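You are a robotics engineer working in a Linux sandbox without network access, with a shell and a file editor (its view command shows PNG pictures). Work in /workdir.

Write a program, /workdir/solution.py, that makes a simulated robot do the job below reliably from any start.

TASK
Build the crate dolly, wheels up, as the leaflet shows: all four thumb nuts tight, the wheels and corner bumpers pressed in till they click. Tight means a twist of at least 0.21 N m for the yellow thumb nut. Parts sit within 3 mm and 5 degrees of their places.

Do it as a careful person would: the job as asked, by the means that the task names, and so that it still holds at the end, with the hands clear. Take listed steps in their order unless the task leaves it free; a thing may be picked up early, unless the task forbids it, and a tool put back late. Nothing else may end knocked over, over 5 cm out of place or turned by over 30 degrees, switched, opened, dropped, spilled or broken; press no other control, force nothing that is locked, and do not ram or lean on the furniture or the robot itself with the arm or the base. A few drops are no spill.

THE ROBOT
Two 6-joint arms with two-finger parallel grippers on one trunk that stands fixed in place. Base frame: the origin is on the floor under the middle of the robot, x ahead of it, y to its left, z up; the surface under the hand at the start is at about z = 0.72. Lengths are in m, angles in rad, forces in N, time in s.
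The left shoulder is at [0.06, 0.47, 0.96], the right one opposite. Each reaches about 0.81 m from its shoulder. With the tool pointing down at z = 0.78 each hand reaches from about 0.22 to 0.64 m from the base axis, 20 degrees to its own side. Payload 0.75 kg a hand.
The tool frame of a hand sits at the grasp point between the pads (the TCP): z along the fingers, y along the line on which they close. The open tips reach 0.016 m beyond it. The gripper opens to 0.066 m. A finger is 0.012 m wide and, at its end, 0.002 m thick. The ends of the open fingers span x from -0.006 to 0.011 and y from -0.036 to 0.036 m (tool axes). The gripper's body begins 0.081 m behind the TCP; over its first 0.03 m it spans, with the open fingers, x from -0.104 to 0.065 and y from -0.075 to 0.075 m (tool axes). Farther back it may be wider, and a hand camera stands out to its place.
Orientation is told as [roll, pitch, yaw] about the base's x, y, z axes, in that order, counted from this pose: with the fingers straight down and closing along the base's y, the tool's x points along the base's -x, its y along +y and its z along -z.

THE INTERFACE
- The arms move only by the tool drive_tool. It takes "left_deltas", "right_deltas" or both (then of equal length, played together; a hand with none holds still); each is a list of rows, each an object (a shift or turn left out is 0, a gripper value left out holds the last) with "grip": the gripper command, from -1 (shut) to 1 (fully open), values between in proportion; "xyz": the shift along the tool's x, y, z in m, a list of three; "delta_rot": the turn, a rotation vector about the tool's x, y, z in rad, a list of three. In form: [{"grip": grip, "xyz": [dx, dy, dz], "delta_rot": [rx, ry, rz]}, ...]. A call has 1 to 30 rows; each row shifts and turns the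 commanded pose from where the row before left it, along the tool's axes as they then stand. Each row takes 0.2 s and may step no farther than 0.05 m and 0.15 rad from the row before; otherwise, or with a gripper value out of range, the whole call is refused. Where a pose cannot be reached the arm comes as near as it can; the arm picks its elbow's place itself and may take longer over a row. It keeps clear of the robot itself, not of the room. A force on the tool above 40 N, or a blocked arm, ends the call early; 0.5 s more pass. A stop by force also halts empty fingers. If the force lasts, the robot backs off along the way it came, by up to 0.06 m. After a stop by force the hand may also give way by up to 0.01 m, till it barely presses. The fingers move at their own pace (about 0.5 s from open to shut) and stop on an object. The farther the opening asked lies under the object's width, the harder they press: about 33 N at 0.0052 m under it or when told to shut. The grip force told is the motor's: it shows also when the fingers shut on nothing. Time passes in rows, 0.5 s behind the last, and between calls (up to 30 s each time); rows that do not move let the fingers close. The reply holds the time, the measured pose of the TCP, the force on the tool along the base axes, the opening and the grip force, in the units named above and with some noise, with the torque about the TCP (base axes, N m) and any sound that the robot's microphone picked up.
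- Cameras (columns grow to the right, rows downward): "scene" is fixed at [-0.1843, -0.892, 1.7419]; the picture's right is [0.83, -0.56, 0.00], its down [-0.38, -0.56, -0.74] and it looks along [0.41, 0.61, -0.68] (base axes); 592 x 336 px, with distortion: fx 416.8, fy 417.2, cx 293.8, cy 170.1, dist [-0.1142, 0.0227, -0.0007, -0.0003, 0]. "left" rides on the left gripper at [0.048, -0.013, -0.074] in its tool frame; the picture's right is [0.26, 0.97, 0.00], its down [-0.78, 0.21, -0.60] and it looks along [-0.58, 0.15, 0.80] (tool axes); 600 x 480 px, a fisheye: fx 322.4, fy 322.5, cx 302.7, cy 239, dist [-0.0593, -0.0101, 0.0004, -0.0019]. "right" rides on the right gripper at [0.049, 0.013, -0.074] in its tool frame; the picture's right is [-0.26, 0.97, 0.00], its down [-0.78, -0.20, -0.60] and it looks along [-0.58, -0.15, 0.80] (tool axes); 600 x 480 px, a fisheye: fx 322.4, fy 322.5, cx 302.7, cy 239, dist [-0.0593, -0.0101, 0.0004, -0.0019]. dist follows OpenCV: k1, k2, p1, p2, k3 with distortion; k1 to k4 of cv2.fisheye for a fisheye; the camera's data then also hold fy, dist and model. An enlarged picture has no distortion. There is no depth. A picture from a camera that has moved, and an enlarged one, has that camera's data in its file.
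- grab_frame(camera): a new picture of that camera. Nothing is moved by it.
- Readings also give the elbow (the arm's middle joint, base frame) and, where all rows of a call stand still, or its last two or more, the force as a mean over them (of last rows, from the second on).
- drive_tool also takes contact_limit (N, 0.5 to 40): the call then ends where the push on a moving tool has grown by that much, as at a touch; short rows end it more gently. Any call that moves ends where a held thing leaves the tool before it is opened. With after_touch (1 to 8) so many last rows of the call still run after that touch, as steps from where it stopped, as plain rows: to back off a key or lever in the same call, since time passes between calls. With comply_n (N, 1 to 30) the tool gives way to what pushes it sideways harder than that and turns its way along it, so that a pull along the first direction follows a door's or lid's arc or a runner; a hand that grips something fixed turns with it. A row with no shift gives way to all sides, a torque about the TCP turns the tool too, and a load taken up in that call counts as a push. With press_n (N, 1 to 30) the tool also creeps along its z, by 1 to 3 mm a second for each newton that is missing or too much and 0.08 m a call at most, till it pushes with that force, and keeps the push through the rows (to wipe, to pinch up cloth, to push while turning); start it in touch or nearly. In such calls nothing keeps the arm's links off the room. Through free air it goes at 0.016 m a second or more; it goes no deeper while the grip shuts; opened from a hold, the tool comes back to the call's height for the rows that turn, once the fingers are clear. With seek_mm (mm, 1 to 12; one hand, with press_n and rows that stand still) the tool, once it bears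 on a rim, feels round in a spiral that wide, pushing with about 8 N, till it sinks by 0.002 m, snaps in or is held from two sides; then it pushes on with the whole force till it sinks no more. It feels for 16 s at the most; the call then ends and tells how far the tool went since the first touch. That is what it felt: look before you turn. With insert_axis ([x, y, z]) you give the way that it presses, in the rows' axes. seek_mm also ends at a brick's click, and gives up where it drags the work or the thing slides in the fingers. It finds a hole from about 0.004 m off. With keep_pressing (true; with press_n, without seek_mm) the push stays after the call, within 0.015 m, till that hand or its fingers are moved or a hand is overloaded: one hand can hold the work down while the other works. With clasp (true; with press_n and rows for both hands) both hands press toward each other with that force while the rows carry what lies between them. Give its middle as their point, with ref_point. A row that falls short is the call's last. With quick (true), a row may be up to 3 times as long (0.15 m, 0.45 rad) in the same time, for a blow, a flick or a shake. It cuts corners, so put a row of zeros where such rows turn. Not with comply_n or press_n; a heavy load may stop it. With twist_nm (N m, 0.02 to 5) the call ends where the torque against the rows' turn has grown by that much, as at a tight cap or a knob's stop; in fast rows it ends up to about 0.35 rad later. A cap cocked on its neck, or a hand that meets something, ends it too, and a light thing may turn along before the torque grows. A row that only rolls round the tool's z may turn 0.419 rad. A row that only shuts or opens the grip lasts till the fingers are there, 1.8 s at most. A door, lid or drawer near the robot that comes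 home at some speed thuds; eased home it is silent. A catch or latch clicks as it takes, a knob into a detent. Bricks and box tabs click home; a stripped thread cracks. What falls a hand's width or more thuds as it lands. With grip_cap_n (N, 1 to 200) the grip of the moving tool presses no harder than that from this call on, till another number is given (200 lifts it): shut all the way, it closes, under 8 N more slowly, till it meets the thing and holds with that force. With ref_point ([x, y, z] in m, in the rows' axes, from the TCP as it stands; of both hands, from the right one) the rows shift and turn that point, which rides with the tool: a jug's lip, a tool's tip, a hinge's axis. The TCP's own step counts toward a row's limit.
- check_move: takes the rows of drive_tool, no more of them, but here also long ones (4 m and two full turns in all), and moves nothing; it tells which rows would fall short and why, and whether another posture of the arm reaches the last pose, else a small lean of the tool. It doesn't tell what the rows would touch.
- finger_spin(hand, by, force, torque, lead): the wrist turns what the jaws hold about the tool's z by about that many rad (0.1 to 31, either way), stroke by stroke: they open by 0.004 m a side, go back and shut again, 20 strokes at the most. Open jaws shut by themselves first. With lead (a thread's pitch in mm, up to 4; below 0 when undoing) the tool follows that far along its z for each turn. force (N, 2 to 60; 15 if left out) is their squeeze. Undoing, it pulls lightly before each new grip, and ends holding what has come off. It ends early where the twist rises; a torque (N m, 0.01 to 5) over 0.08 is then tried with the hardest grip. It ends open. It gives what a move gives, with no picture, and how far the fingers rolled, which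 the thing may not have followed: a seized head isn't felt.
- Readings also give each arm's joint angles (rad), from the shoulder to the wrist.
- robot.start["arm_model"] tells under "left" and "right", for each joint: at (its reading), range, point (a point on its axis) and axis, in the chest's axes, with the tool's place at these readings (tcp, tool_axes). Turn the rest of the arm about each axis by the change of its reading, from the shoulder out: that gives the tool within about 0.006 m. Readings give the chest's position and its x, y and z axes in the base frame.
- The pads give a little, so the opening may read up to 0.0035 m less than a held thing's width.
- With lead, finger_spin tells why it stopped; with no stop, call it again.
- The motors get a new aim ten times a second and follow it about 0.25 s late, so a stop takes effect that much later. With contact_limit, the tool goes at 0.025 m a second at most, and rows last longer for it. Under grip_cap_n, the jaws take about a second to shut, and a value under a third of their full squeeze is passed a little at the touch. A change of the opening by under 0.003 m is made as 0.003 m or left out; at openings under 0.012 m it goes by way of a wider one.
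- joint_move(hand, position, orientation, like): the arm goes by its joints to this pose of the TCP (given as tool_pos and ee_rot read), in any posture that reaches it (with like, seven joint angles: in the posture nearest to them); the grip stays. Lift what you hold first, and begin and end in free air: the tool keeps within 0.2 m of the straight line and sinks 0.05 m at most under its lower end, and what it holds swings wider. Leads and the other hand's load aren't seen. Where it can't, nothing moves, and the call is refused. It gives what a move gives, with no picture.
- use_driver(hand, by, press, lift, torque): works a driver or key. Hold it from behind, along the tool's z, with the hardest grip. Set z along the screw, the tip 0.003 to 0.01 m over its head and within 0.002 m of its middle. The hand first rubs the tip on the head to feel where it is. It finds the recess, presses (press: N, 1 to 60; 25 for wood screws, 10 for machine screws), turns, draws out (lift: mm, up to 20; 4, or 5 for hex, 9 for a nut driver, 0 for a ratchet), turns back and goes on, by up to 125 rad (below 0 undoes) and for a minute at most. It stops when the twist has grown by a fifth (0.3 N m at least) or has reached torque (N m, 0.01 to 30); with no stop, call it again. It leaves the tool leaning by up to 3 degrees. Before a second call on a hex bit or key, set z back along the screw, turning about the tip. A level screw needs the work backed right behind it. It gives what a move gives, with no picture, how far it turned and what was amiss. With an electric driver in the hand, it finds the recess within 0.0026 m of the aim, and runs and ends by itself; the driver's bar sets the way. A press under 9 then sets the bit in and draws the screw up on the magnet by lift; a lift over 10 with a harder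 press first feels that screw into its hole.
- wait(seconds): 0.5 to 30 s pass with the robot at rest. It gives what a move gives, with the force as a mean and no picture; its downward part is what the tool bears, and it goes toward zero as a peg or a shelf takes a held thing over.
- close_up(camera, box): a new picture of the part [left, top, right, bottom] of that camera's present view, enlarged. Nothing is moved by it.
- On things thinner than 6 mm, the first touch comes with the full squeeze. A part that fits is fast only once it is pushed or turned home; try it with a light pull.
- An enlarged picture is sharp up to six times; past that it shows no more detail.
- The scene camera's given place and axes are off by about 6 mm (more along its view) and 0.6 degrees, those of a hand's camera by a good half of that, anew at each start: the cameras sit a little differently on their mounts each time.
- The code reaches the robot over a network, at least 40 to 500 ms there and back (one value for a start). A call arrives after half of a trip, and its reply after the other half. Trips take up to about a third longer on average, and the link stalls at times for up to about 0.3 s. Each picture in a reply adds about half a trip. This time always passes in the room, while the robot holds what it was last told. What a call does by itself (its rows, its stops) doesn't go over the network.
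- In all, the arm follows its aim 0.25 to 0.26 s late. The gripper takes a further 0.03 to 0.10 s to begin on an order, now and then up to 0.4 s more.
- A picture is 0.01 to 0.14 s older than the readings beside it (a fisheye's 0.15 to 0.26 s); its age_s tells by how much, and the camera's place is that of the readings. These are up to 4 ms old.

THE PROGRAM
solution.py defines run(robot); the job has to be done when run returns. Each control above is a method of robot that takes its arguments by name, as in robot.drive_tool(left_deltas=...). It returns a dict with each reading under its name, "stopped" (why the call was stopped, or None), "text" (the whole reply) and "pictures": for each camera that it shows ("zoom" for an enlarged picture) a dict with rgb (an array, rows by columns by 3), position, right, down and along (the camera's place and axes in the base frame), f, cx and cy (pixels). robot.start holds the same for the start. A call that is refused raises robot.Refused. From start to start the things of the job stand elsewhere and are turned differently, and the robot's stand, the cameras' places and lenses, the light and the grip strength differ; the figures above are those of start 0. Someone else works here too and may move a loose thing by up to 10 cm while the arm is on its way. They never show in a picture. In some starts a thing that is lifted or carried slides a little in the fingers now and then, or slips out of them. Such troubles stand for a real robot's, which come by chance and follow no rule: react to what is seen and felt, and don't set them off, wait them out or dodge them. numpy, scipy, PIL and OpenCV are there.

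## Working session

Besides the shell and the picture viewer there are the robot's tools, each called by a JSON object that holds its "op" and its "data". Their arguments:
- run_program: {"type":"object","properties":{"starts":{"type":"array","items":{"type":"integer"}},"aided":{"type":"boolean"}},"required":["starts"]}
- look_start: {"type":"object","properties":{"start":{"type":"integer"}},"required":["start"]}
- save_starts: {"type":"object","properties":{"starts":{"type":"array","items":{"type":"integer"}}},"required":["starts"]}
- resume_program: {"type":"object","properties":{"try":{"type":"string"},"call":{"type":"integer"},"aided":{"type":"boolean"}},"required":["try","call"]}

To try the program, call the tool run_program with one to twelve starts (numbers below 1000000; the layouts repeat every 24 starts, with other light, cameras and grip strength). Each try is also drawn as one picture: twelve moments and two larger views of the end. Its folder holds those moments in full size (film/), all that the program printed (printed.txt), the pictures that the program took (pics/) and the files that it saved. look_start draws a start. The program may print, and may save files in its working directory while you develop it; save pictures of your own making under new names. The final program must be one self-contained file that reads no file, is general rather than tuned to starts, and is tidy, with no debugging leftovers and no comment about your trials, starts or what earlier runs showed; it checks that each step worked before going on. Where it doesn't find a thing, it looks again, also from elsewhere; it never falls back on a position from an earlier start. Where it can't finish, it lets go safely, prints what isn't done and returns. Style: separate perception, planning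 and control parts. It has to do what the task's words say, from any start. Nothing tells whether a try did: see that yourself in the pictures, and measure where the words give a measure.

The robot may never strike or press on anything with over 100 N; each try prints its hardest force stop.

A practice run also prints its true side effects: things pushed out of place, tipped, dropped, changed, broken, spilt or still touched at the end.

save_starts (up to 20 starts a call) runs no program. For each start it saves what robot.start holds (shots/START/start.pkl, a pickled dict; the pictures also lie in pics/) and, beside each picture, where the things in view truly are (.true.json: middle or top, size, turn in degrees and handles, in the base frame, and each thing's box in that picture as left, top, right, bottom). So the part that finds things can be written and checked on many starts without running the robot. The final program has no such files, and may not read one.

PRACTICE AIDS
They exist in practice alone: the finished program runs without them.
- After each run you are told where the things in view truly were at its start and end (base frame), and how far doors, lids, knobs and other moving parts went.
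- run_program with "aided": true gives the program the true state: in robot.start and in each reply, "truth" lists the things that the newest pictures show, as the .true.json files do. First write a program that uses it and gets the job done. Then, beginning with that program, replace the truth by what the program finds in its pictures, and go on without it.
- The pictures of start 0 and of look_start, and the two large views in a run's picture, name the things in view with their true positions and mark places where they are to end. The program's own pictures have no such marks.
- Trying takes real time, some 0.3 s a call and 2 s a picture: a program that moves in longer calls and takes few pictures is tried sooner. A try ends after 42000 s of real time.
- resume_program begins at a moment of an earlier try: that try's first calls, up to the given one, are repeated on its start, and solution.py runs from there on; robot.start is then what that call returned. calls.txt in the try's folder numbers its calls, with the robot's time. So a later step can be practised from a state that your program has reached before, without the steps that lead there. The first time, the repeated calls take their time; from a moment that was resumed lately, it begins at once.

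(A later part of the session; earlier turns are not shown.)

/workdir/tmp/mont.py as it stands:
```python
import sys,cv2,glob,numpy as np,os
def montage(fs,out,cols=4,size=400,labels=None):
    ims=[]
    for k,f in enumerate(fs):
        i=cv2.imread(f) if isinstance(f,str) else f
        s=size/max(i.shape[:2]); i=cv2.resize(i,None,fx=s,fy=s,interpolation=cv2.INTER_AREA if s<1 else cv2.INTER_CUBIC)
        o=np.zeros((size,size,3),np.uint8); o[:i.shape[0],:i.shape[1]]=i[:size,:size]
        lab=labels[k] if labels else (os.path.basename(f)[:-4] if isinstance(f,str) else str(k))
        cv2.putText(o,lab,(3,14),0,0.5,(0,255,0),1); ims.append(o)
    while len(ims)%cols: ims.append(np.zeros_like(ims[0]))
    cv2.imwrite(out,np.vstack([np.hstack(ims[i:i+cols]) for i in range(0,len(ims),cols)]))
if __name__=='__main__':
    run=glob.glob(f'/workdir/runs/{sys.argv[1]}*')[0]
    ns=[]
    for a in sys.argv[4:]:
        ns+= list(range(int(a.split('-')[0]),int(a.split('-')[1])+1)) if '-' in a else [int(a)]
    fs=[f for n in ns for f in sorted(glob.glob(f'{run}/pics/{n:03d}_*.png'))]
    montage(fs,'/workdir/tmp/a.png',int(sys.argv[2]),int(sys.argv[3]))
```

{"op": "run_program", "data": {"starts": [177,178,179,180,181,182,183,184,185,186,187,188]}}

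```text
start 177: the program ran to its end; ended at 1902 s after 1187 calls; force stops 0; side effects: none; picture: runs/043_start177/film.png
truly, at the start (base frame, m): dolly brace middle [0.307, 0.142, 0.74], turned -90.0 degrees; dolly brace middle [0.307, -0.202, 0.74], turned -90.0 degrees; wheel fork middle [0.416, 0.228, 0.747], turned -90.0 degrees; wheel fork middle [0.543, 0.228, 0.747], turned -90.0 degrees; wheel fork middle [0.439, -0.271, 0.747], turned 84.0 degrees; wheel fork middle [0.557, -0.275, 0.747], turned 77.0 degrees; yellow thumb nut middle [0.368, 0.352, 0.734], turned -64.0 degrees; dolly wheel middle [0.403, 0.434, 0.739], turned 92.0 degrees; corner bumper middle [0.251, 0.202, 0.73], turned 154.0 degrees; yellow thumb nut middle [0.273, 0.431, 0.728], turned -73.0 degrees; dolly wheel middle [0.504, 0.29, 0.745], turned 20.0 degrees; corner bumper middle [0.524, 0.368, 0.736], turned 135.0 degrees; yellow thumb nut middle [0.373, -0.336, 0.734], turned 96.0 degrees; dolly wheel middle [0.457, -0.358, 0.751], turned -90.0 degrees; corner bumper middle [0.323, -0.482, 0.73], turned 171.0 degrees; yellow thumb nut middle [0.584, -0.412, 0.734], turned -97.0 degrees
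truly, at the end (base frame, m): dolly brace middle [0.549, -0.031, 0.746], turned -90.0 degrees; dolly brace middle [0.416, -0.031, 0.746], turned -90.0 degrees; wheel fork middle [0.417, 0.075, 0.771], turned 180.0 degrees; wheel fork middle [0.549, 0.075, 0.771], turned 180.0 degrees; wheel fork middle [0.416, -0.137, 0.771], turned 0.0 degrees; wheel fork middle [0.548, -0.138, 0.771], turned 0.0 degrees; yellow thumb nut middle [0.416, 0.041, 0.761], turned 128.0 degrees; dolly wheel middle [0.417, 0.104, 0.784], turned 0.0 degrees; corner bumper middle [0.37, 0.156, 0.753], turned 111.0 degrees; yellow thumb nut middle [0.548, 0.041, 0.761], turned 87.0 degrees; dolly wheel middle [0.549, 0.104, 0.784], turned -180.0 degrees; corner bumper middle [0.594, 0.156, 0.753], turned 29.0 degrees; yellow thumb nut middle [0.548, -0.103, 0.761], turned 91.0 degrees; dolly wheel middle [0.548, -0.166, 0.784], turned 0.0 degrees; corner bumper middle [0.37, -0.218, 0.753], turned -98.0 degrees; yellow thumb nut middle [0.416, -0.103, 0.761], turned -16.0 degrees
The dolly is built.
The far left nut was tightened with 0.54 N m.
The far right nut was tightened with 0.43 N m.
The near left nut was tightened with 0.49 N m.
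The near right nut was tightened with 0.49 N m.
Setback (1 x): the wheel is no longer there.
Setback (1 x): stopped in row 5 (left hand): the held thing left the tool.

start 178: the program ran to its end; ended at 2470 s after 1289 calls; force stops 0; side effects: none; picture: runs/043_start178/film.png
truly, at the start (base frame, m): dolly brace middle [0.407, 0.042, 0.74], turned -90.0 degrees; dolly brace middle [0.407, -0.302, 0.74], turned -90.0 degrees; wheel fork middle [0.587, 0.384, 0.741], turned 9.0 degrees; wheel fork middle [0.642, 0.128, 0.747], turned -90.0 degrees; wheel fork middle [0.515, -0.388, 0.747], turned -90.0 degrees; wheel fork middle [0.648, -0.389, 0.747], turned 63.0 degrees; yellow thumb nut middle [0.386, 0.259, 0.734], turned 166.0 degrees; dolly wheel middle [0.531, 0.139, 0.745], turned -83.0 degrees; corner bumper middle [0.443, 0.336, 0.73], turned 55.0 degrees; yellow thumb nut middle [0.502, 0.212, 0.734], turned 102.0 degrees; dolly wheel middle [0.647, 0.198, 0.751], turned -90.0 degrees; corner bumper middle [0.647, 0.263, 0.736], turned -90.0 degrees; yellow thumb nut middle [0.36, -0.379, 0.728], turned -175.0 degrees; dolly wheel middle [0.557, -0.458, 0.751], turned -90.0 degrees; corner bumper middle [0.638, -0.583, 0.73], turned 179.0 degrees; yellow thumb nut middle [0.725, -0.579, 0.728], turned -12.0 degrees
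truly, at the end (base frame, m): dolly brace middle [0.516, -0.13, 0.746], turned -90.0 degrees; dolly brace middle [0.647, -0.13, 0.746], turned -90.0 degrees; wheel fork middle [0.516, -0.024, 0.771], turned -180.0 degrees; wheel fork middle [0.648, -0.023, 0.771], turned -180.0 degrees; wheel fork middle [0.648, -0.237, 0.771], turned 0.0 degrees; wheel fork middle [0.517, -0.237, 0.771], turned 0.0 degrees; yellow thumb nut middle [0.647, -0.057, 0.761], turned -62.0 degrees; dolly wheel middle [0.517, -0.266, 0.784], turned -178.0 degrees; corner bumper middle [0.469, 0.057, 0.753], turned -32.0 degrees; yellow thumb nut middle [0.515, -0.058, 0.761], turned -23.0 degrees; dolly wheel middle [0.516, 0.005, 0.784], turned -180.0 degrees; corner bumper middle [0.693, 0.058, 0.753], turned -180.0 degrees; yellow thumb nut middle [0.648, -0.201, 0.761], turned -34.0 degrees; dolly wheel middle [0.648, -0.265, 0.784], turned -180.0 degrees; corner bumper middle [0.471, -0.317, 0.753], turned -105.0 degrees; yellow thumb nut middle [0.516, -0.202, 0.761], turned -78.0 degrees
The dolly is built.
The far left nut was tightened with 0.44 N m.
The far right nut was tightened with 0.47 N m.
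The near left nut was tightened with 0.50 N m.
The near right nut was tightened with 0.53 N m.

start 179: the program ran to its end; ended at 1755 s after 1160 calls; force stops 0; side effects: none; picture: runs/043_start179/film.png
truly, at the start (base frame, m): dolly brace middle [0.307, 0.142, 0.74], turned -90.0 degrees; dolly brace middle [0.307, -0.202, 0.74], turned -90.0 degrees; wheel fork middle [0.416, 0.228, 0.747], turned -90.0 degrees; wheel fork middle [0.543, 0.228, 0.747], turned -90.0 degrees; wheel fork middle [0.409, -0.306, 0.747], turned 92.0 degrees; wheel fork middle [0.542, -0.288, 0.747], turned -90.0 degrees; yellow thumb nut middle [0.292, 0.359, 0.734], turned -82.0 degrees; dolly wheel middle [0.405, 0.299, 0.745], turned -161.0 degrees; corner bumper middle [0.46, 0.404, 0.734], turned 79.0 degrees; yellow thumb nut middle [0.319, 0.437, 0.728], turned -122.0 degrees; dolly wheel middle [0.547, 0.298, 0.751], turned -90.0 degrees; corner bumper middle [0.568, 0.362, 0.736], turned -150.0 degrees; yellow thumb nut middle [0.377, -0.355, 0.734], turned -90.0 degrees; dolly wheel middle [0.457, -0.358, 0.751], turned -90.0 degrees; corner bumper middle [0.414, -0.436, 0.736], turned -15.0 degrees; yellow thumb nut middle [0.603, -0.428, 0.734], turned -16.0 degrees
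truly, at the end (base frame, m): dolly brace middle [0.549, -0.029, 0.746], turned -90.0 degrees; dolly brace middle [0.416, -0.03, 0.746], turned -90.0 degrees; wheel fork middle [0.417, 0.077, 0.771], turned -180.0 degrees; wheel fork middle [0.549, 0.076, 0.771], turned 180.0 degrees; wheel fork middle [0.417, -0.136, 0.771], turned 0.0 degrees; wheel fork middle [0.549, -0.137, 0.771], turned 0.0 degrees; yellow thumb nut middle [0.417, 0.043, 0.761], turned -88.0 degrees; dolly wheel middle [0.417, 0.106, 0.784], turned -180.0 degrees; corner bumper middle [0.371, 0.158, 0.753], turned -70.0 degrees; yellow thumb nut middle [0.549, 0.043, 0.761], turned 84.0 degrees; dolly wheel middle [0.549, 0.105, 0.784], turned 180.0 degrees; corner bumper middle [0.595, 0.158, 0.753], turned 163.0 degrees; yellow thumb nut middle [0.549, -0.101, 0.761], turned 7.0 degrees; dolly wheel middle [0.549, -0.165, 0.784], turned 0.0 degrees; corner bumper middle [0.371, -0.216, 0.753], turned 30.0 degrees; yellow thumb nut middle [0.417, -0.101, 0.761], turned -15.0 degrees
The dolly is built.
The far left nut was tightened with 0.46 N m.
The far right nut was tightened with 0.44 N m.
The near left nut was tightened with 0.50 N m.
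The near right nut was tightened with 0.48 N m.
Setback (1 x): stopped in row 5 (right hand): the held thing left the tool.

start 180: the program ran to its end; ended at 2204 s after 1290 calls; force stops 0; side effects: none; picture: runs/043_start180/film.png
truly, at the start (base frame, m): dolly brace middle [0.357, 0.192, 0.74], turned -90.0 degrees; dolly brace middle [0.357, -0.152, 0.74], turned -90.0 degrees; wheel fork middle [0.466, 0.278, 0.747], turned -90.0 degrees; wheel fork middle [0.593, 0.278, 0.747], turned -90.0 degrees; wheel fork middle [0.465, -0.238, 0.747], turned -90.0 degrees; wheel fork middle [0.592, -0.238, 0.747], turned -90.0 degrees; yellow thumb nut middle [0.398, 0.513, 0.728], turned -110.0 degrees; dolly wheel middle [0.474, 0.347, 0.745], turned 110.0 degrees; corner bumper middle [0.346, 0.428, 0.736], turned -5.0 degrees; yellow thumb nut middle [0.485, 0.518, 0.728], turned 97.0 degrees; dolly wheel middle [0.63, 0.343, 0.745], turned -29.0 degrees; corner bumper middle [0.597, 0.413, 0.736], turned -90.0 degrees; yellow thumb nut middle [0.446, -0.309, 0.734], turned 55.0 degrees; dolly wheel middle [0.507, -0.308, 0.751], turned -90.0 degrees; corner bumper middle [0.68, -0.343, 0.734], turned -48.0 degrees; yellow thumb nut middle [0.34, -0.433, 0.728], turned 125.0 degrees
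truly, at the end (base frame, m): dolly brace middle [0.466, 0.02, 0.746], turned -90.0 degrees; dolly brace middle [0.597, 0.02, 0.746], turned -90.0 degrees; wheel fork middle [0.597, 0.127, 0.771], turned -180.0 degrees; wheel fork middle [0.465, 0.126, 0.771], turned 180.0 degrees; wheel fork middle [0.597, -0.087, 0.771], turned 0.0 degrees; wheel fork middle [0.465, -0.087, 0.771], turned 0.0 degrees; yellow thumb nut middle [0.465, 0.092, 0.761], turned 84.0 degrees; dolly wheel middle [0.597, 0.155, 0.784], turned -180.0 degrees; corner bumper middle [0.419, 0.207, 0.753], turned -150.0 degrees; yellow thumb nut middle [0.597, 0.091, 0.761], turned -145.0 degrees; dolly wheel middle [0.465, 0.155, 0.784], turned 180.0 degrees; corner bumper middle [0.643, 0.206, 0.753], turned 150.0 degrees; yellow thumb nut middle [0.597, -0.053, 0.761], turned 170.0 degrees; dolly wheel middle [0.597, -0.116, 0.784], turned 0.0 degrees; corner bumper middle [0.418, -0.167, 0.753], turned 30.0 degrees; yellow thumb nut middle [0.465, -0.052, 0.761], turned 143.0 degrees
The dolly is built.
The far left nut was tightened with 0.45 N m.
The far right nut was tightened with 0.49 N m.
The near left nut was tightened with 0.51 N m.
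The near right nut was tightened with 0.47 N m.
Setback (1 x): the fork is no longer there.

start 181: the program ran to its end; ended at 2225 s after 1260 calls; force stops 0; side effects: none; picture: runs/043_start181/film.png
truly, at the start (base frame, m): dolly brace middle [0.307, 0.042, 0.74], turned -90.0 degrees; dolly brace middle [0.307, -0.302, 0.74], turned -90.0 degrees; wheel fork middle [0.421, 0.298, 0.746], turned -75.0 degrees; wheel fork middle [0.542, 0.128, 0.747], turned -90.0 degrees; wheel fork middle [0.415, -0.388, 0.747], turned -90.0 degrees; wheel fork middle [0.542, -0.388, 0.747], turned -90.0 degrees; yellow thumb nut middle [0.241, 0.14, 0.728], turned 41.0 degrees; dolly wheel middle [0.374, 0.204, 0.745], turned -138.0 degrees; corner bumper middle [0.297, 0.283, 0.736], turned -161.0 degrees; yellow thumb nut middle [0.623, 0.349, 0.728], turned -74.0 degrees; dolly wheel middle [0.549, 0.185, 0.745], turned -84.0 degrees; corner bumper middle [0.547, 0.263, 0.736], turned -90.0 degrees; yellow thumb nut middle [0.377, -0.455, 0.734], turned -90.0 degrees; dolly wheel middle [0.457, -0.458, 0.751], turned -90.0 degrees; corner bumper middle [0.294, -0.495, 0.736], turned 80.0 degrees; yellow thumb nut middle [0.482, -0.558, 0.731], turned 110.0 degrees
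truly, at the end (base frame, m): dolly brace middle [0.547, -0.129, 0.746], turned -90.0 degrees; dolly brace middle [0.415, -0.13, 0.746], turned 90.0 degrees; wheel fork middle [0.547, -0.023, 0.771], turned -180.0 degrees; wheel fork middle [0.416, -0.023, 0.771], turned -180.0 degrees; wheel fork middle [0.416, -0.235, 0.771], turned 0.0 degrees; wheel fork middle [0.548, -0.236, 0.771], turned 0.0 degrees; yellow thumb nut middle [0.415, -0.057, 0.761], turned 82.0 degrees; dolly wheel middle [0.547, 0.006, 0.784], turned -180.0 degrees; corner bumper middle [0.369, 0.058, 0.753], turned -89.0 degrees; yellow thumb nut middle [0.547, -0.057, 0.761], turned -155.0 degrees; dolly wheel middle [0.415, 0.005, 0.784], turned 0.0 degrees; corner bumper middle [0.593, 0.058, 0.753], turned 179.0 degrees; yellow thumb nut middle [0.547, -0.201, 0.761], turned 4.0 degrees; dolly wheel middle [0.548, -0.264, 0.784], turned 180.0 degrees; corner bumper middle [0.37, -0.316, 0.753], turned 124.0 degrees; yellow thumb nut middle [0.415, -0.201, 0.761], turned 94.0 degrees
The dolly is built.
The far left nut was tightened with 0.49 N m.
The far right nut was tightened with 0.49 N m.
The near left nut was tightened with 0.51 N m.
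The near right nut was tightened with 0.48 N m.
Setback (1 x): the nut lies otherwise than it seemed.
Setback (1 x): the far left nut does not run home.
Setback (1 x): the deck is not where it was.

start 182: the program ran to its end; ended at 2561 s after 1563 calls; force stops 0; side effects: none; picture: runs/043_start182/film.png
truly, at the start (base frame, m): dolly brace middle [0.407, 0.192, 0.74], turned -90.0 degrees; dolly brace middle [0.407, -0.152, 0.74], turned -90.0 degrees; wheel fork middle [0.516, 0.278, 0.747], turned -90.0 degrees; wheel fork middle [0.643, 0.278, 0.747], turned -90.0 degrees; wheel fork middle [0.515, -0.238, 0.747], turned -90.0 degrees; wheel fork middle [0.642, -0.238, 0.747], turned -90.0 degrees; yellow thumb nut middle [0.526, 0.346, 0.734], turned -148.0 degrees; dolly wheel middle [0.471, 0.484, 0.739], turned -30.0 degrees; corner bumper middle [0.622, 0.5, 0.73], turned -177.0 degrees; yellow thumb nut middle [0.443, 0.407, 0.734], turned 170.0 degrees; dolly wheel middle [0.706, 0.418, 0.745], turned -80.0 degrees; corner bumper middle [0.705, 0.336, 0.736], turned -85.0 degrees; yellow thumb nut middle [0.477, -0.305, 0.734], turned -90.0 degrees; dolly wheel middle [0.557, -0.308, 0.751], turned -90.0 degrees; corner bumper middle [0.745, -0.333, 0.73], turned -61.0 degrees; yellow thumb nut middle [0.417, -0.434, 0.728], turned -68.0 degrees
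truly, at the end (base frame, m): dolly brace middle [0.52, 0.009, 0.746], turned -90.0 degrees; dolly brace middle [0.652, 0.01, 0.746], turned -90.0 degrees; wheel fork middle [0.652, 0.116, 0.771], turned -180.0 degrees; wheel fork middle [0.52, 0.116, 0.771], turned -180.0 degrees; wheel fork middle [0.521, -0.097, 0.771], turned 0.0 degrees; wheel fork middle [0.653, -0.096, 0.771], turned 0.0 degrees; yellow thumb nut middle [0.651, 0.082, 0.761], turned 60.0 degrees; dolly wheel middle [0.652, 0.145, 0.784], turned 180.0 degrees; corner bumper middle [0.473, 0.196, 0.753], turned 94.0 degrees; yellow thumb nut middle [0.519, 0.082, 0.761], turned 138.0 degrees; dolly wheel middle [0.52, 0.144, 0.784], turned 180.0 degrees; corner bumper middle [0.697, 0.197, 0.753], turned 168.0 degrees; yellow thumb nut middle [0.52, -0.062, 0.761], turned 38.0 degrees; dolly wheel middle [0.521, -0.125, 0.784], turned -179.0 degrees; corner bumper middle [0.474, -0.178, 0.753], turned -44.0 degrees; yellow thumb nut middle [0.652, -0.062, 0.761], turned 51.0 degrees
The dolly is built.
The far left nut was tightened with 0.43 N m.
The far right nut was tightened with 0.56 N m.
The near left nut was tightened with 0.51 N m.
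The near right nut was tightened with 0.54 N m.
Setback (1 x): stopped in row 7 (right hand): the held thing left the tool.
Setback (1 x): stopped in row 6 (left hand): the held thing left the tool.
Setback (1 x): the wheel is no longer there.
Setback (1 x): the bumper has slid too far in the hand.
Setback (1 x): the near right bumper does not go on.
Setback (1 x): something is in the way of the hand.

start 183: the program ran to its end; ended at 2103 s after 1152 calls; force stops 0; side effects: none; picture: runs/043_start183/film.png
truly, at the start (base frame, m): dolly brace middle [0.357, 0.192, 0.74], turned -90.0 degrees; dolly brace middle [0.357, -0.152, 0.74], turned -90.0 degrees; wheel fork middle [0.466, 0.278, 0.747], turned -90.0 degrees; wheel fork middle [0.593, 0.278, 0.747], turned -90.0 degrees; wheel fork middle [0.465, -0.238, 0.747], turned -90.0 degrees; wheel fork middle [0.592, -0.238, 0.747], turned -90.0 degrees; yellow thumb nut middle [0.337, 0.425, 0.734], turned -161.0 degrees; dolly wheel middle [0.566, 0.515, 0.739], turned -155.0 degrees; corner bumper middle [0.372, 0.49, 0.73], turned -11.0 degrees; yellow thumb nut middle [0.297, 0.333, 0.728], turned -100.0 degrees; dolly wheel middle [0.567, 0.391, 0.745], turned 136.0 degrees; corner bumper middle [0.669, 0.376, 0.736], turned 176.0 degrees; yellow thumb nut middle [0.41, -0.288, 0.734], turned -19.0 degrees; dolly wheel middle [0.472, -0.302, 0.745], turned -169.0 degrees; corner bumper middle [0.446, -0.428, 0.73], turned -51.0 degrees; yellow thumb nut middle [0.672, -0.422, 0.728], turned 48.0 degrees
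truly, at the end (base frame, m): dolly brace middle [0.464, 0.02, 0.746], turned -90.0 degrees; dolly brace middle [0.596, 0.019, 0.746], turned -90.0 degrees; wheel fork middle [0.596, 0.126, 0.771], turned -180.0 degrees; wheel fork middle [0.464, 0.126, 0.771], turned -180.0 degrees; wheel fork middle [0.597, -0.086, 0.771], turned 0.0 degrees; wheel fork middle [0.464, -0.087, 0.771], turned 0.0 degrees; yellow thumb nut middle [0.596, 0.091, 0.761], turned 44.0 degrees; dolly wheel middle [0.464, 0.154, 0.784], turned -180.0 degrees; corner bumper middle [0.642, 0.206, 0.753], turned -148.0 degrees; yellow thumb nut middle [0.464, 0.091, 0.761], turned 100.0 degrees; dolly wheel middle [0.596, 0.154, 0.784], turned 179.0 degrees; corner bumper middle [0.418, 0.206, 0.753], turned 45.0 degrees; yellow thumb nut middle [0.596, -0.053, 0.761], turned 98.0 degrees; dolly wheel middle [0.597, -0.115, 0.784], turned -180.0 degrees; corner bumper middle [0.418, -0.168, 0.753], turned -63.0 degrees; yellow thumb nut middle [0.464, -0.053, 0.761], turned -25.0 degrees
The dolly is built.
The far left nut was tightened with 0.49 N m.
The far right nut was tightened with 0.49 N m.
The near left nut was tightened with 0.46 N m.
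The near right nut was tightened with 0.50 N m.
Setback (1 x): the wheel is no longer there.

start 184: the program ran to its end; ended at 2006 s after 1315 calls; force stops 0; side effects: none; picture: runs/043_start184/film.png
truly, at the start (base frame, m): dolly brace middle [0.357, 0.192, 0.74], turned -90.0 degrees; dolly brace middle [0.357, -0.152, 0.74], turned -90.0 degrees; wheel fork middle [0.466, 0.278, 0.747], turned -90.0 degrees; wheel fork middle [0.625, 0.481, 0.744], turned 41.0 degrees; wheel fork middle [0.465, -0.238, 0.747], turned -90.0 degrees; wheel fork middle [0.611, -0.237, 0.747], turned 92.0 degrees; yellow thumb nut middle [0.381, 0.52, 0.728], turned -175.0 degrees; dolly wheel middle [0.506, 0.393, 0.745], turned -72.0 degrees; corner bumper middle [0.35, 0.393, 0.736], turned 2.0 degrees; yellow thumb nut middle [0.482, 0.486, 0.728], turned 30.0 degrees; dolly wheel middle [0.576, 0.304, 0.745], turned -65.0 degrees; corner bumper middle [0.66, 0.358, 0.736], turned 139.0 degrees; yellow thumb nut middle [0.427, -0.305, 0.734], turned -90.0 degrees; dolly wheel middle [0.507, -0.308, 0.751], turned -90.0 degrees; corner bumper middle [0.592, -0.41, 0.734], turned -166.0 degrees; yellow thumb nut middle [0.444, -0.426, 0.728], turned -159.0 degrees
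truly, at the end (base frame, m): dolly brace middle [0.465, 0.022, 0.746], turned -90.0 degrees; dolly brace middle [0.596, 0.022, 0.746], turned -90.0 degrees; wheel fork middle [0.596, 0.128, 0.771], turned -180.0 degrees; wheel fork middle [0.464, 0.128, 0.771], turned -180.0 degrees; wheel fork middle [0.465, -0.085, 0.771], turned 0.0 degrees; wheel fork middle [0.596, -0.086, 0.771], turned 0.0 degrees; yellow thumb nut middle [0.464, 0.094, 0.761], turned 43.0 degrees; dolly wheel middle [0.464, 0.156, 0.784], turned -180.0 degrees; corner bumper middle [0.642, 0.209, 0.753], turned -118.0 degrees; yellow thumb nut middle [0.596, 0.094, 0.761], turned 133.0 degrees; dolly wheel middle [0.596, 0.156, 0.784], turned -180.0 degrees; corner bumper middle [0.418, 0.209, 0.753], turned -117.0 degrees; yellow thumb nut middle [0.464, -0.05, 0.761], turned 146.0 degrees; dolly wheel middle [0.465, -0.113, 0.784], turned 0.0 degrees; corner bumper middle [0.418, -0.165, 0.753], turned -16.0 degrees; yellow thumb nut middle [0.596, -0.05, 0.761], turned 31.0 degrees
The dolly is built.
The far left nut was tightened with 0.44 N m.
The far right nut was tightened with 0.50 N m.
The near left nut was tightened with 0.45 N m.
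The near right nut was tightened with 0.47 N m.

start 185: the program ran to its end; ended at 1942 s after 1247 calls; force stops 1, the hardest at 40 N; side effects: none; picture: runs/043_start185/film.png
truly, at the start (base frame, m): dolly brace middle [0.307, 0.142, 0.74], turned -90.0 degrees; dolly brace middle [0.307, -0.202, 0.74], turned -90.0 degrees; wheel fork middle [0.393, 0.327, 0.747], turned -75.0 degrees; wheel fork middle [0.543, 0.228, 0.747], turned -90.0 degrees; wheel fork middle [0.415, -0.288, 0.747], turned -90.0 degrees; wheel fork middle [0.6, -0.276, 0.747], turned -82.0 degrees; yellow thumb nut middle [0.248, 0.139, 0.728], turned 165.0 degrees; dolly wheel middle [0.464, 0.435, 0.739], turned -12.0 degrees; corner bumper middle [0.267, 0.415, 0.73], turned 19.0 degrees; yellow thumb nut middle [0.33, 0.429, 0.728], turned 175.0 degrees; dolly wheel middle [0.509, 0.29, 0.745], turned -29.0 degrees; corner bumper middle [0.592, 0.311, 0.736], turned 3.0 degrees; yellow thumb nut middle [0.377, -0.355, 0.734], turned -90.0 degrees; dolly wheel middle [0.626, -0.36, 0.741], turned 0.0 degrees; corner bumper middle [0.368, -0.482, 0.73], turned 103.0 degrees; yellow thumb nut middle [0.29, -0.432, 0.734], turned 77.0 degrees
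truly, at the end (base frame, m): dolly brace middle [0.549, -0.031, 0.746], turned -90.0 degrees; dolly brace middle [0.417, -0.03, 0.746], turned -90.0 degrees; wheel fork middle [0.549, 0.075, 0.771], turned 180.0 degrees; wheel fork middle [0.417, 0.077, 0.771], turned 180.0 degrees; wheel fork middle [0.548, -0.138, 0.771], turned 0.0 degrees; wheel fork middle [0.417, -0.136, 0.771], turned 0.0 degrees; yellow thumb nut middle [0.549, 0.041, 0.761], turned 145.0 degrees; dolly wheel middle [0.418, 0.105, 0.784], turned -180.0 degrees; corner bumper middle [0.371, 0.157, 0.753], turned 1.0 degrees; yellow thumb nut middle [0.417, 0.042, 0.761], turned -100.0 degrees; dolly wheel middle [0.549, 0.104, 0.784], turned 180.0 degrees; corner bumper middle [0.595, 0.156, 0.753], turned 2.0 degrees; yellow thumb nut middle [0.548, -0.103, 0.761], turned -168.0 degrees; dolly wheel middle [0.548, -0.166, 0.784], turned 180.0 degrees; corner bumper middle [0.37, -0.217, 0.753], turned 119.0 degrees; yellow thumb nut middle [0.416, -0.102, 0.761], turned -117.0 degrees
truly, parts that move: barcode reader clear key slides from 0 (shut) to 2 (open) mm: -0 at the start, -0 to -0 on the way, -0 at the end
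The dolly is built.
The far left nut was tightened with 0.51 N m.
The far right nut was tightened with 0.49 N m.
The near left nut was tightened with 0.49 N m.
The near right nut was tightened with 0.47 N m.
Setback (1 x): stopped in row 1 (left hand): the force on the tool passed its limit at 40 N (the readings are from after the stop).
Setback (1 x): the wheel lies otherwise than it seemed.

start 186: the program ran to its end; ended at 1404 s after 816 calls; force stops 0; side effects: none; picture: runs/043_start186/film.png
truly, at the start (base frame, m): dolly brace middle [0.407, 0.242, 0.74], turned -90.0 degrees; dolly brace middle [0.407, -0.102, 0.74], turned -90.0 degrees; wheel fork middle [0.43, 0.483, 0.747], turned -69.0 degrees; wheel fork middle [0.642, 0.328, 0.747], turned -90.0 degrees; wheel fork middle [0.515, -0.188, 0.747], turned -90.0 degrees; wheel fork middle [0.642, -0.188, 0.747], turned -90.0 degrees; yellow thumb nut middle [0.347, 0.402, 0.728], turned 9.0 degrees; dolly wheel middle [0.634, 0.565, 0.739], turned -77.0 degrees; corner bumper middle [0.533, 0.439, 0.736], turned 16.0 degrees; yellow thumb nut middle [0.348, 0.205, 0.728], turned -158.0 degrees; dolly wheel middle [0.694, 0.389, 0.745], turned -42.0 degrees; corner bumper middle [0.629, 0.457, 0.736], turned -90.0 degrees; yellow thumb nut middle [0.462, -0.237, 0.734], turned 80.0 degrees; dolly wheel middle [0.557, -0.258, 0.751], turned -90.0 degrees; corner bumper middle [0.584, -0.359, 0.735], turned 19.0 degrees; yellow thumb nut middle [0.495, -0.382, 0.728], turned 65.0 degrees
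truly, at the end (base frame, m): dolly brace middle [0.384, 0.059, 0.754], turned -90.0 degrees; dolly brace middle [0.515, 0.058, 0.748], turned -90.0 degrees; wheel fork middle [0.385, 0.165, 0.779], turned -180.0 degrees; wheel fork middle [0.517, 0.165, 0.773], turned 180.0 degrees; wheel fork middle [0.469, -0.488, 0.73], turned -107.0 degrees; wheel fork middle [0.517, -0.048, 0.773], turned 0.0 degrees; yellow thumb nut middle [0.347, 0.402, 0.728], turned 9.0 degrees; dolly wheel middle [0.634, 0.565, 0.739], turned -77.0 degrees; corner bumper middle [0.533, 0.439, 0.736], turned 16.0 degrees; yellow thumb nut middle [0.562, 0.344, 0.734], turned 54.0 degrees; dolly wheel middle [0.694, 0.389, 0.745], turned -43.0 degrees; corner bumper middle [0.629, 0.457, 0.736], turned -90.0 degrees; yellow thumb nut middle [0.462, -0.237, 0.734], turned 80.0 degrees; dolly wheel middle [0.557, -0.258, 0.751], turned -90.0 degrees; corner bumper middle [0.584, -0.359, 0.734], turned 19.0 degrees; yellow thumb nut middle [0.479, -0.523, 0.728], turned 58.0 degrees
Not done: far left nut, far left wheel, far left bumper, far right nut, far right wheel, far right bumper, near left nut, near left wheel, near left bumper, near right fork, near right nut, near right wheel, near right bumper
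Setback (1 x): the fork is no longer there.
Setback (1 x): the deck is not where it was.
Setback (1 x): stopped in row 10 (left hand): the held thing left the tool.
Setback (2 x): the nut lies otherwise than it seemed.

start 187: the program ran to its end; ended at 2278 s after 1371 calls; force stops 0; side effects: none; picture: runs/043_start187/film.png
truly, at the start (base frame, m): dolly brace middle [0.407, 0.092, 0.74], turned -90.0 degrees; dolly brace middle [0.407, -0.252, 0.74], turned -90.0 degrees; wheel fork middle [0.513, 0.219, 0.747], turned -162.0 degrees; wheel fork middle [0.643, 0.178, 0.747], turned -90.0 degrees; wheel fork middle [0.515, -0.338, 0.747], turned -90.0 degrees; wheel fork middle [0.642, -0.338, 0.747], turned -90.0 degrees; yellow thumb nut middle [0.348, 0.167, 0.728], turned -96.0 degrees; dolly wheel middle [0.568, 0.409, 0.739], turned -141.0 degrees; yellow thumb nut middle [0.433, 0.285, 0.734], turned -97.0 degrees; dolly wheel middle [0.612, 0.301, 0.745], turned 126.0 degrees; corner bumper middle [0.692, 0.307, 0.736], turned 69.0 degrees; yellow thumb nut middle [0.477, -0.405, 0.734], turned -90.0 degrees; dolly wheel middle [0.557, -0.408, 0.751], turned -90.0 degrees; corner bumper middle [0.547, -0.504, 0.736], turned -63.0 degrees; yellow thumb nut middle [0.41, -0.521, 0.728], turned 142.0 degrees; dolly wheel middle [0.729, -0.408, 0.739], turned 38.0 degrees
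truly, at the end (base frame, m): dolly brace middle [0.648, -0.081, 0.746], turned -90.0 degrees; dolly brace middle [0.516, -0.081, 0.746], turned -90.0 degrees; wheel fork middle [0.517, 0.026, 0.771], turned 179.0 degrees; wheel fork middle [0.649, 0.025, 0.771], turned 180.0 degrees; wheel fork middle [0.516, -0.186, 0.771], turned 0.0 degrees; wheel fork middle [0.648, -0.188, 0.771], turned 0.0 degrees; yellow thumb nut middle [0.516, -0.009, 0.761], turned -141.0 degrees; dolly wheel middle [0.517, 0.054, 0.784], turned 179.0 degrees; corner bumper middle [0.47, 0.107, 0.753], turned 14.0 degrees; yellow thumb nut middle [0.648, -0.009, 0.761], turned 73.0 degrees; dolly wheel middle [0.649, 0.053, 0.784], turned 179.0 degrees; corner bumper middle [0.694, 0.106, 0.753], turned -4.0 degrees; yellow thumb nut middle [0.648, -0.153, 0.761], turned -48.0 degrees; dolly wheel middle [0.648, -0.216, 0.784], turned 0.0 degrees; corner bumper middle [0.693, -0.268, 0.753], turned -31.0 degrees; yellow thumb nut middle [0.516, -0.153, 0.761], turned 8.0 degrees
The dolly is built.
The far left nut was tightened with 0.46 N m.
The far right nut was tightened with 0.48 N m.
The near left nut was tightened with 0.48 N m.
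The near right nut was tightened with 0.46 N m.
Setback (1 x): the fork is no longer there.
Setback (1 x): the deck has crept out of reach.

start 188: the program ran to its end; ended at 2062 s after 1222 calls; force stops 0; side effects: none; picture: runs/043_start188/film.png
truly, at the start (base frame, m): dolly brace middle [0.307, 0.192, 0.74], turned -90.0 degrees; dolly brace middle [0.307, -0.152, 0.74], turned -90.0 degrees; wheel fork middle [0.319, 0.442, 0.747], turned -123.0 degrees; wheel fork middle [0.543, 0.278, 0.747], turned -90.0 degrees; wheel fork middle [0.415, -0.238, 0.747], turned -90.0 degrees; wheel fork middle [0.542, -0.238, 0.747], turned -90.0 degrees; yellow thumb nut middle [0.245, 0.257, 0.728], turned 1.0 degrees; dolly wheel middle [0.407, 0.449, 0.739], turned 78.0 degrees; corner bumper middle [0.465, 0.43, 0.736], turned 96.0 degrees; yellow thumb nut middle [0.389, 0.527, 0.728], turned 21.0 degrees; dolly wheel middle [0.603, 0.341, 0.745], turned -82.0 degrees; corner bumper middle [0.524, 0.383, 0.736], turned 87.0 degrees; yellow thumb nut middle [0.377, -0.305, 0.734], turned -90.0 degrees; dolly wheel middle [0.648, -0.306, 0.739], turned -89.0 degrees; corner bumper middle [0.542, -0.393, 0.736], turned 113.0 degrees; yellow thumb nut middle [0.473, -0.408, 0.731], turned 129.0 degrees
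truly, at the end (base frame, m): dolly brace middle [0.415, 0.021, 0.746], turned -90.0 degrees; dolly brace middle [0.547, 0.021, 0.746], turned -90.0 degrees; wheel fork middle [0.415, 0.128, 0.771], turned 180.0 degrees; wheel fork middle [0.548, 0.126, 0.771], turned 180.0 degrees; wheel fork middle [0.415, -0.085, 0.771], turned 0.0 degrees; wheel fork middle [0.548, -0.086, 0.771], turned 0.0 degrees; yellow thumb nut middle [0.547, 0.093, 0.761], turned -169.0 degrees; corner bumper middle [0.369, 0.208, 0.753], turned 66.0 degrees; yellow thumb nut middle [0.415, 0.093, 0.761], turned -152.0 degrees; dolly wheel middle [0.415, 0.156, 0.784], turned 180.0 degrees; corner bumper middle [0.593, 0.208, 0.753], turned 28.0 degrees; yellow thumb nut middle [0.415, -0.051, 0.761], turned -20.0 degrees; dolly wheel middle [0.415, -0.114, 0.784], turned 180.0 degrees; corner bumper middle [0.593, -0.166, 0.753], turned -36.0 degrees; yellow thumb nut middle [0.547, -0.051, 0.761], turned -171.0 degrees; dolly wheel middle [0.547, -0.115, 0.784], turned -180.0 degrees
The dolly is built.
The far left nut was tightened with 0.44 N m.
The far right nut was tightened with 0.45 N m.
The near left nut was tightened with 0.44 N m.
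The near right nut was tightened with 0.48 N m.
```

View /workdir/runs/043_start186/film.png

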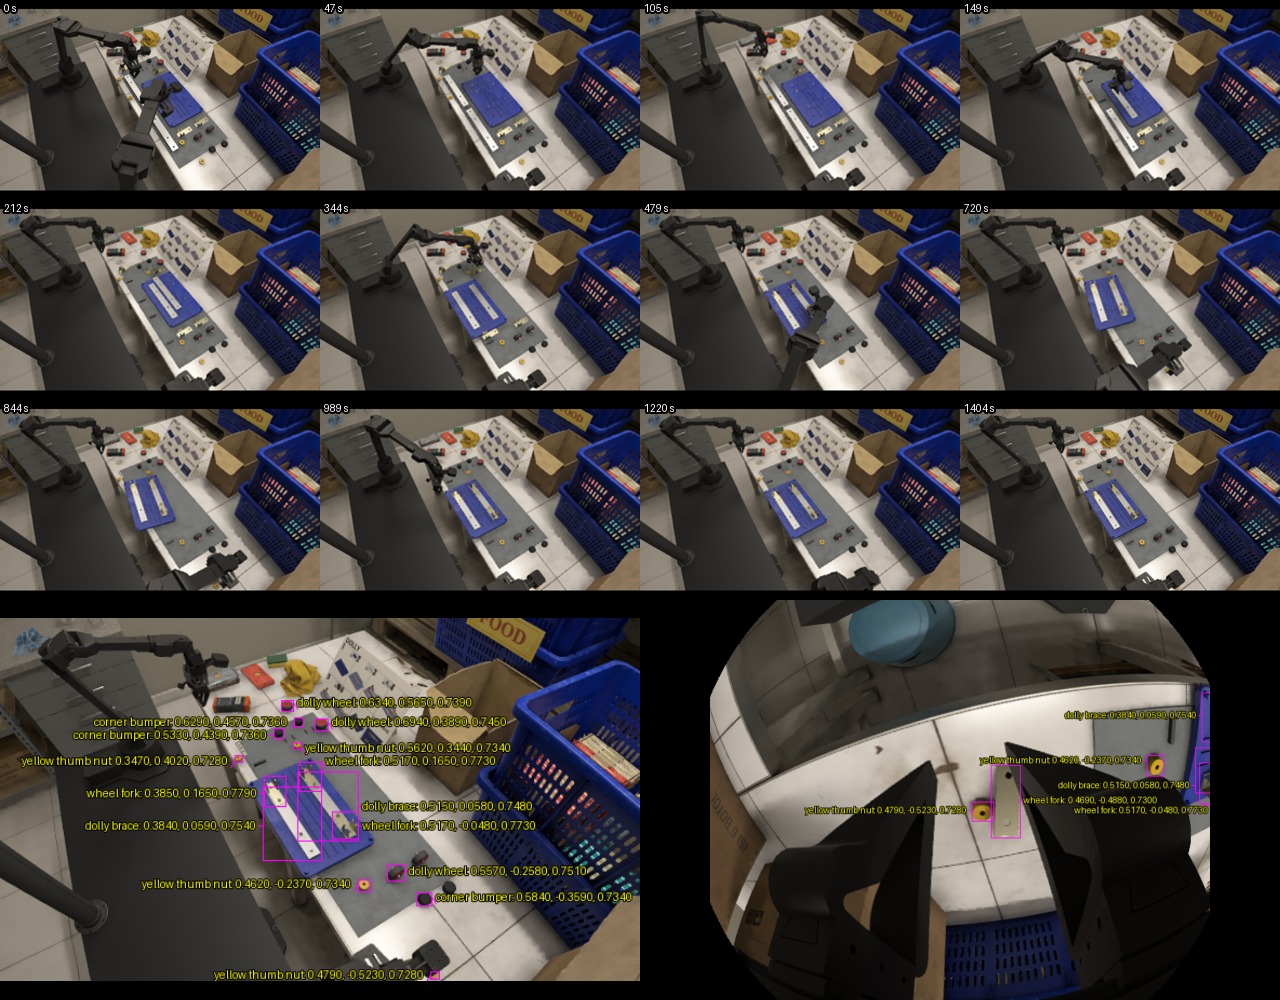

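```bash
cd /workdir/tmp; cat ../runs/043_start186/printed.txt; python3 fp.py 043_start186 p | cut -c1-220 | tail -70; cat fp.py
```

```text
Not done: far left nut, far left wheel, far left bumper, far right nut, far right wheel, far right bumper, near left nut, near left wheel, near left bumper, near right fork, near right nut, near right wheel, near right bumper
Setback (1 x): the fork is no longer there.
Setback (1 x): the deck is not where it was.
Setback (1 x): stopped in row 10 (left hand): the held thing left the tool.
Setback (2 x): the nut lies otherwise than it seemed.
J1 J2 2d 5 7 9 11 13 15 17 19 2d 22 24 26 28 30 32 34 36 38 40 42 44 46 48 50 2d 53 55 8d 64 66 10d 77 2d 80 3d 84 86 6d 93 5d 99 3d 103 105 5d 111 4d 116 3d 120 122 5d 128 130 12d 143 144 3d 148 150 8d 159 161 4d 166 16
import glob,cv2,sys
from mont import montage
def fpics(run):
    d='/workdir/runs/'+run
    fs=sorted(glob.glob(d+'/pics/*.png'),key=lambda f:int(f.split('/')[-1].split('_')[0]))[3:]
    ns=[int(l.split()[0]) for l in open(d+'/calls.txt') if 'grab_frame' in l]
    return dict(zip(ns,fs))
def pattern(run,a=0,b=10**6):
    out=[];k=0
    for l in open('/workdir/runs/'+run+'/calls.txt'):
        w=l.split()
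        if not a<=int(w[0])<=b: continue
        if w[3]=='drive_tool': k+=1; continue
        out.append(('%dd '%k if k>1 else '')+('J' if w[3]=='joint_move' else '')+w[0]); k=0
    return ' '.join(out)
if __name__=='__main__':
    P=fpics(sys.argv[1])
    if sys.argv[2]=='p': print(pattern(sys.argv[1],*map(int,sys.argv[3:])))
    else:
        sel=[int(a) for a in sys.argv[3:]]; c=int(sys.argv[2])
        montage([P[n] for n in sel],'/workdir/tmp/a.png',c,1600//c if c>2 else 600,[str(n) for n in sel])
```

```bash
cd /workdir/tmp; python3 fp.py 043_start186 p | fold -w 200; cat ../src/p10_job.py
```

```text
J1 J2 2d 5 7 9 11 13 15 17 19 2d 22 24 26 28 30 32 34 36 38 40 42 44 46 48 50 2d 53 55 8d 64 66 10d 77 2d 80 3d 84 86 6d 93 5d 99 3d 103 105 5d 111 4d 116 3d 120 122 5d 128 130 12d 143 144 3d 148 150 
8d 159 161 4d 166 168 4d 173 175 3d 179 181 2d 184 2d 187 189 7d 197 199 7d 207 2d 210 3d 214 216 7d 224 226 5d 232 234 7d 242 3d 246 2d 249 3d 253 2d 256 3d 260 262 5d 268 270 3d 274 3d 278 2d 281 3d
 285 287 8d 296 298 7d 306 3d 310 2d 313 2d 316 318 5d 324 325 2d 328 5d 334 7d 342 2d 345 2d 348 8d 357 359 8d 368 370 8d 379 381 383 8d 392 394 9d 404 406 8d 415 417 9d 427 429 8d 438 440 8d 449 451
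 8d 460 462 8d 471 473 8d 482 484 486 9d 496 498 500 8d 509 511 3d 515 517 5d 523 525 7d J533 J534 4d 539 540 3d 544 546 5d 552 554 10d 565 566 3d 570 572 574 576 578 580 582 584 586 3d 590 592 594 59
6 598 600 602 604 2d 607 2d 610 612 2d 615 3d 619 621 4d 626 628 12d 641 642 3d 646 648 650 652 654 656 658 660 3d 664 666 668 670 672 674 676 678 2d 681 3d 685 687 4d 692 694 12d 707 708 3d 712 2d 71
5 717 2d 720 722 724 726 728 730 732 734 3d 738 740 742 744 746 748 750 752 2d 755 3d 759 761 6d 768 770 12d 783 784 3d 788 2d 791 793 6d 800 802 10d 813 814
from p9_work import *
from devlog import checkpoint  #D
from contextlib import suppress
# ======================================================================
# The job
# ======================================================================

class Scout(Skill):
    """Looks over the table from above."""

    PLACES = [(0.02, 0.12), (None, 0.10), (None, 0.30), (None, 0.50),
              (0.04, 0.50), (0.02, 0.30), (0.17, 0.30), (0.18, 0.50)]
    STANCES = [(0.22, 0.0), (0.19, 0.9), (0.26, -0.9), (0.2, 2.2)]
    MOST_LOOKS = 40

    def points(self, side):
        """Points to look at on one side: over the mat, beside it, and along the table's front."""
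        x, y = self.world.mat[:2, 3]
        sign = 1 if side == "left" else -1
        return [np.array([TABLE_LOW[0] + 0.1 if ahead is None else x + ahead, y + sign * aside, MAT_TOP])
                for ahead, aside in self.PLACES]

    def view(self, point, kinds=KINDS[1:], thorough=False, away=0.24, swing=0.0):
        """Scan the table round a point with a hand that can see there; gives the places worth a closer look."""
        point = np.r_[point[:2], max(MAT_TOP, self.world.ground(point))]
        nearer = self.rig.hands["left" if point[1] > self.world.mat[1, 3] else "right"]
        for hand in (nearer, nearer.other):
            tool = viewpoint(hand, point, away, swing)
            if tool is not None:
                hand.grip(FULL_WIDTH)
                self.mover.overlook(hand, tool)
                return self.sight.scan(self.sight.look(hand), kinds, point if thorough else None)
        return []

    def survey(self):
        for side in ("right", "left"):
            for point in self.points(side):
                with suppress(Trouble):
                    self.view(point)

    def search(self, kind, attempt):
        """Look for a missing part, outwards from where one was seen last, and at each attempt from another side."""
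        on_deck = [self.world.deck[:3, 3] + (0.06 * sx, 0.1 * sy, 0) for sx, sy in CORNERS]
        points = self.points("left") + self.points("right") + on_deck
        if kind in self.world.last_seen:
            points.insert(0, self.world.last_seen[kind])
        missing, seen = self.world.missing(kind), []
        while points and self.world.missing(kind) >= missing:
            seen.append(points.pop(0))
            with suppress(Trouble):
                for hint in self.view(seen[-1], [kind], True, *self.STANCES[attempt % len(self.STANCES)]):
                    planned = np.array(seen + points)[:, :2]
                    if len(planned) < self.MOST_LOOKS and np.linalg.norm(planned - hint[:2], axis=1).min() > 0.04:
                        note("  hint", hint * 1000)  #D
                        points.append(hint)
            points.sort(key=lambda point: distance(point[:2], seen[0][:2]) + 0.7 * distance(point[:2], seen[-1][:2]))
        return self.world.missing(kind) < missing

    def find_deck(self):
        """Look for the deck from above: near where it was, and then wherever its colour shows."""
        views = [self.sight.grab("scene")]
        self.world.deck_found = True
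        for side, hand in self.rig.hands.items():
            self.mover.travel(hand, viewpoint(hand, self.points(side)[0], 0.3))
            views.append(self.sight.take(hand))
            self.sight.anchor(views[-1], "mat")
            if self.sight.regain_deck(views[-1], self.world.deck):
                return
        deck = find_deck(views)
        resting = self.world.mat @ resting_deck((inverse(self.world.mat) @ deck)[:2, 3])
        guess = twisted(resting, np.r_[0, 0, 0, 0, 0, turn_vector(deck @ inverse(resting))[2]])
        if not self.sight.regain_deck(views[-1], guess):
            raise Trouble("the deck does not show")


class Job:
    MOST_STEPS, MOST_TROUBLES, MOST_IMPASSES, PATIENCE = 200, 40, 7, 6

    def __init__(self, robot):
        self.rig = Rig(robot)
        self.world = World(self.rig.belief)
        self.sight = Sight(self.rig, self.world)
        self.mover = Mover(self.rig, self.world)
        self.planner = Planner(self.rig.hands, self.world)
        self.scout, self.carrying, self.nudging, self.screwing, self.pressing, self.shifting = (
            skill(self.rig, self.world, self.sight, self.mover)
            for skill in (Scout, Carrying, Nudging, Screwing, Pressing, Shifting))
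        self.searches, self.troubles, self.troubles_in_a_row, self.unloadings = Counter(), [], 0, 0

    def begin(self):
        self.sight.place_deck_and_mat(self.rig.robot.start["pictures"])
        for hand in self.rig.hands.values():
            hand.restart()
        self.scout.survey()

    def build(self):
        for _ in range(self.MOST_STEPS):
            if not self.world.stages() or len(self.troubles) >= self.MOST_TROUBLES:
                return
            checkpoint(self)  #D
            step = None
            try:
                if self.tidy_up() or self.regain_bearings() or self.find_missing():
                    continue
                step, self.unloadings = self.planner.next_step(self.world.stages()), 0
                note("STEP", describe(step))  #D
                if step:
                    self.planner.nudges += isinstance(step, Nudge)
                    self.skill_for(step).run(step)
                    if getattr(step, "seat", None):
                        self.planner.impasses = self.troubles_in_a_row = 0
                elif self.planner.impasses < self.MOST_IMPASSES:
                    self.reconsider()
                else:
                    return
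            except (Trouble, ValueError) as trouble:
                note("TROUBLE", trouble, "" if isinstance(trouble, Trouble) else __import__("traceback").format_exc())  #D
                self.troubles.append(str(trouble))
                self.troubles_in_a_row += 1
                if step:
                    self.planner.blame(step)

    def skill_for(self, step):
        if isinstance(step, Fasten):
            return self.screwing if step.seat.kind == "nut" else self.pressing
        return {Carry: self.carrying, Nudge: self.nudging, Shift: self.shifting}[type(step)]

    def reconsider(self):
        """With no step in sight: look anew, in turn at the parts that are needed and at the whole table."""
        self.planner.relent()
        if self.planner.impasses % 2:
            for part in self.world.loose():
                part.score *= 0.8
            for part in self.world.loose(self.world.stages()[0][0].kind):
                self.scout.view(self.world.frame(part)[:3, 3], [part.kind], True, 0.2)
        else:
            for part in self.world.loose():
                self.world.forget(part)
            self.searches.clear()
            self.scout.survey()

    def tidy_up(self):
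        """Deal with what a failed step has left: a lost load, a lost deck, a load that is still held."""
        for hand in self.rig.hands.values():
            if hand.load and not hand.holds_load():
                self.world.lose(hand.load)
                hand.load = None
                return True
        if not self.world.deck_found:
            self.scout.find_deck()
            return True
        for hand in self.rig.hands.values():
            if hand.load:
                self.unload(hand)
                return True
        return False

    def unload(self, hand):
        """Put the load down at a free spot; failing that twice, just where it is."""
        self.unloadings += 1
        step = self.planner.spot_for_load(hand) if self.unloadings < 3 else None
        if step:
            self.carrying.put_down(hand, step.spot)
        else:
            self.carrying.abandon(hand)

    def regain_bearings(self):
        """After many troubles without progress, learn anew where the hands and the things are."""
        if self.troubles_in_a_row < self.PATIENCE:
            return False
        note("AFRESH")  #D
        self.troubles_in_a_row = 0
        self.sight.start_afresh()
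        self.scout.survey()
        return True

    def find_missing(self):
        """Look for parts that are not accounted for; for those of later steps only once."""
        needed = self.world.stages()[0][0].kind
        for kind in KINDS:
            if self.world.missing(kind) > 0 and self.searches[kind] < (4 if kind == needed else 1):
                note("SEARCH", kind, self.searches[kind])  #D
                self.searches[kind] += 1
                if self.scout.search(kind, self.searches[kind] - 1):
                    self.searches[kind] = 0
                return True
        return False

    def finish(self):
        """Let go of what is still held, and take the hands clear."""
        for hand in self.rig.hands.values():
            with suppress(Trouble):
                if hand.load:
                    self.carrying.abandon(hand)
                self.mover.park(hand)

    def report(self):
        undone = [str(seat) for seat in self.world.seats if not seat.done]
        print("Not done: " + ", ".join(undone) if undone else "The dolly is built.")
        for seat in self.world.seats:
            if seat.done and seat.kind == "nut":
                print(f"The {seat} was tightened with {max(seat.part.twists):.2f} N m.")
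            if seat.silent_presses >= Pressing.MOST_PRESSES:
                print(f"The {seat} was pressed with full force, but not heard to click.")
        for trouble, count in Counter(self.troubles).items():
            print(f"Setback ({count} x): {trouble}.")


def describe(step):  #D
    if isinstance(step, Carry):  #D
        return "carry %s %s %s grip %d cost %.1f to %s" % (step.hand.side, step.part.kind, step.part.local[:3, 3] * 1000, GRIPS[step.part.kind].index(step.grip), step.cost, step.seat.name if step.seat else (step.spot.carrier, step.spot.local[:3, 3] * 1000))  #D
    return "fasten %s %s %s cost %.1f" % (step.hand.side, step.seat.kind, step.seat.name, step.cost) if isinstance(step, Fasten) else str(step)  #D


def run(robot):
    cv2.setNumThreads(1)
    job = Job(robot)
    try:
        job.begin()
        job.build()
    finally:
        job.finish()
        job.report()
```

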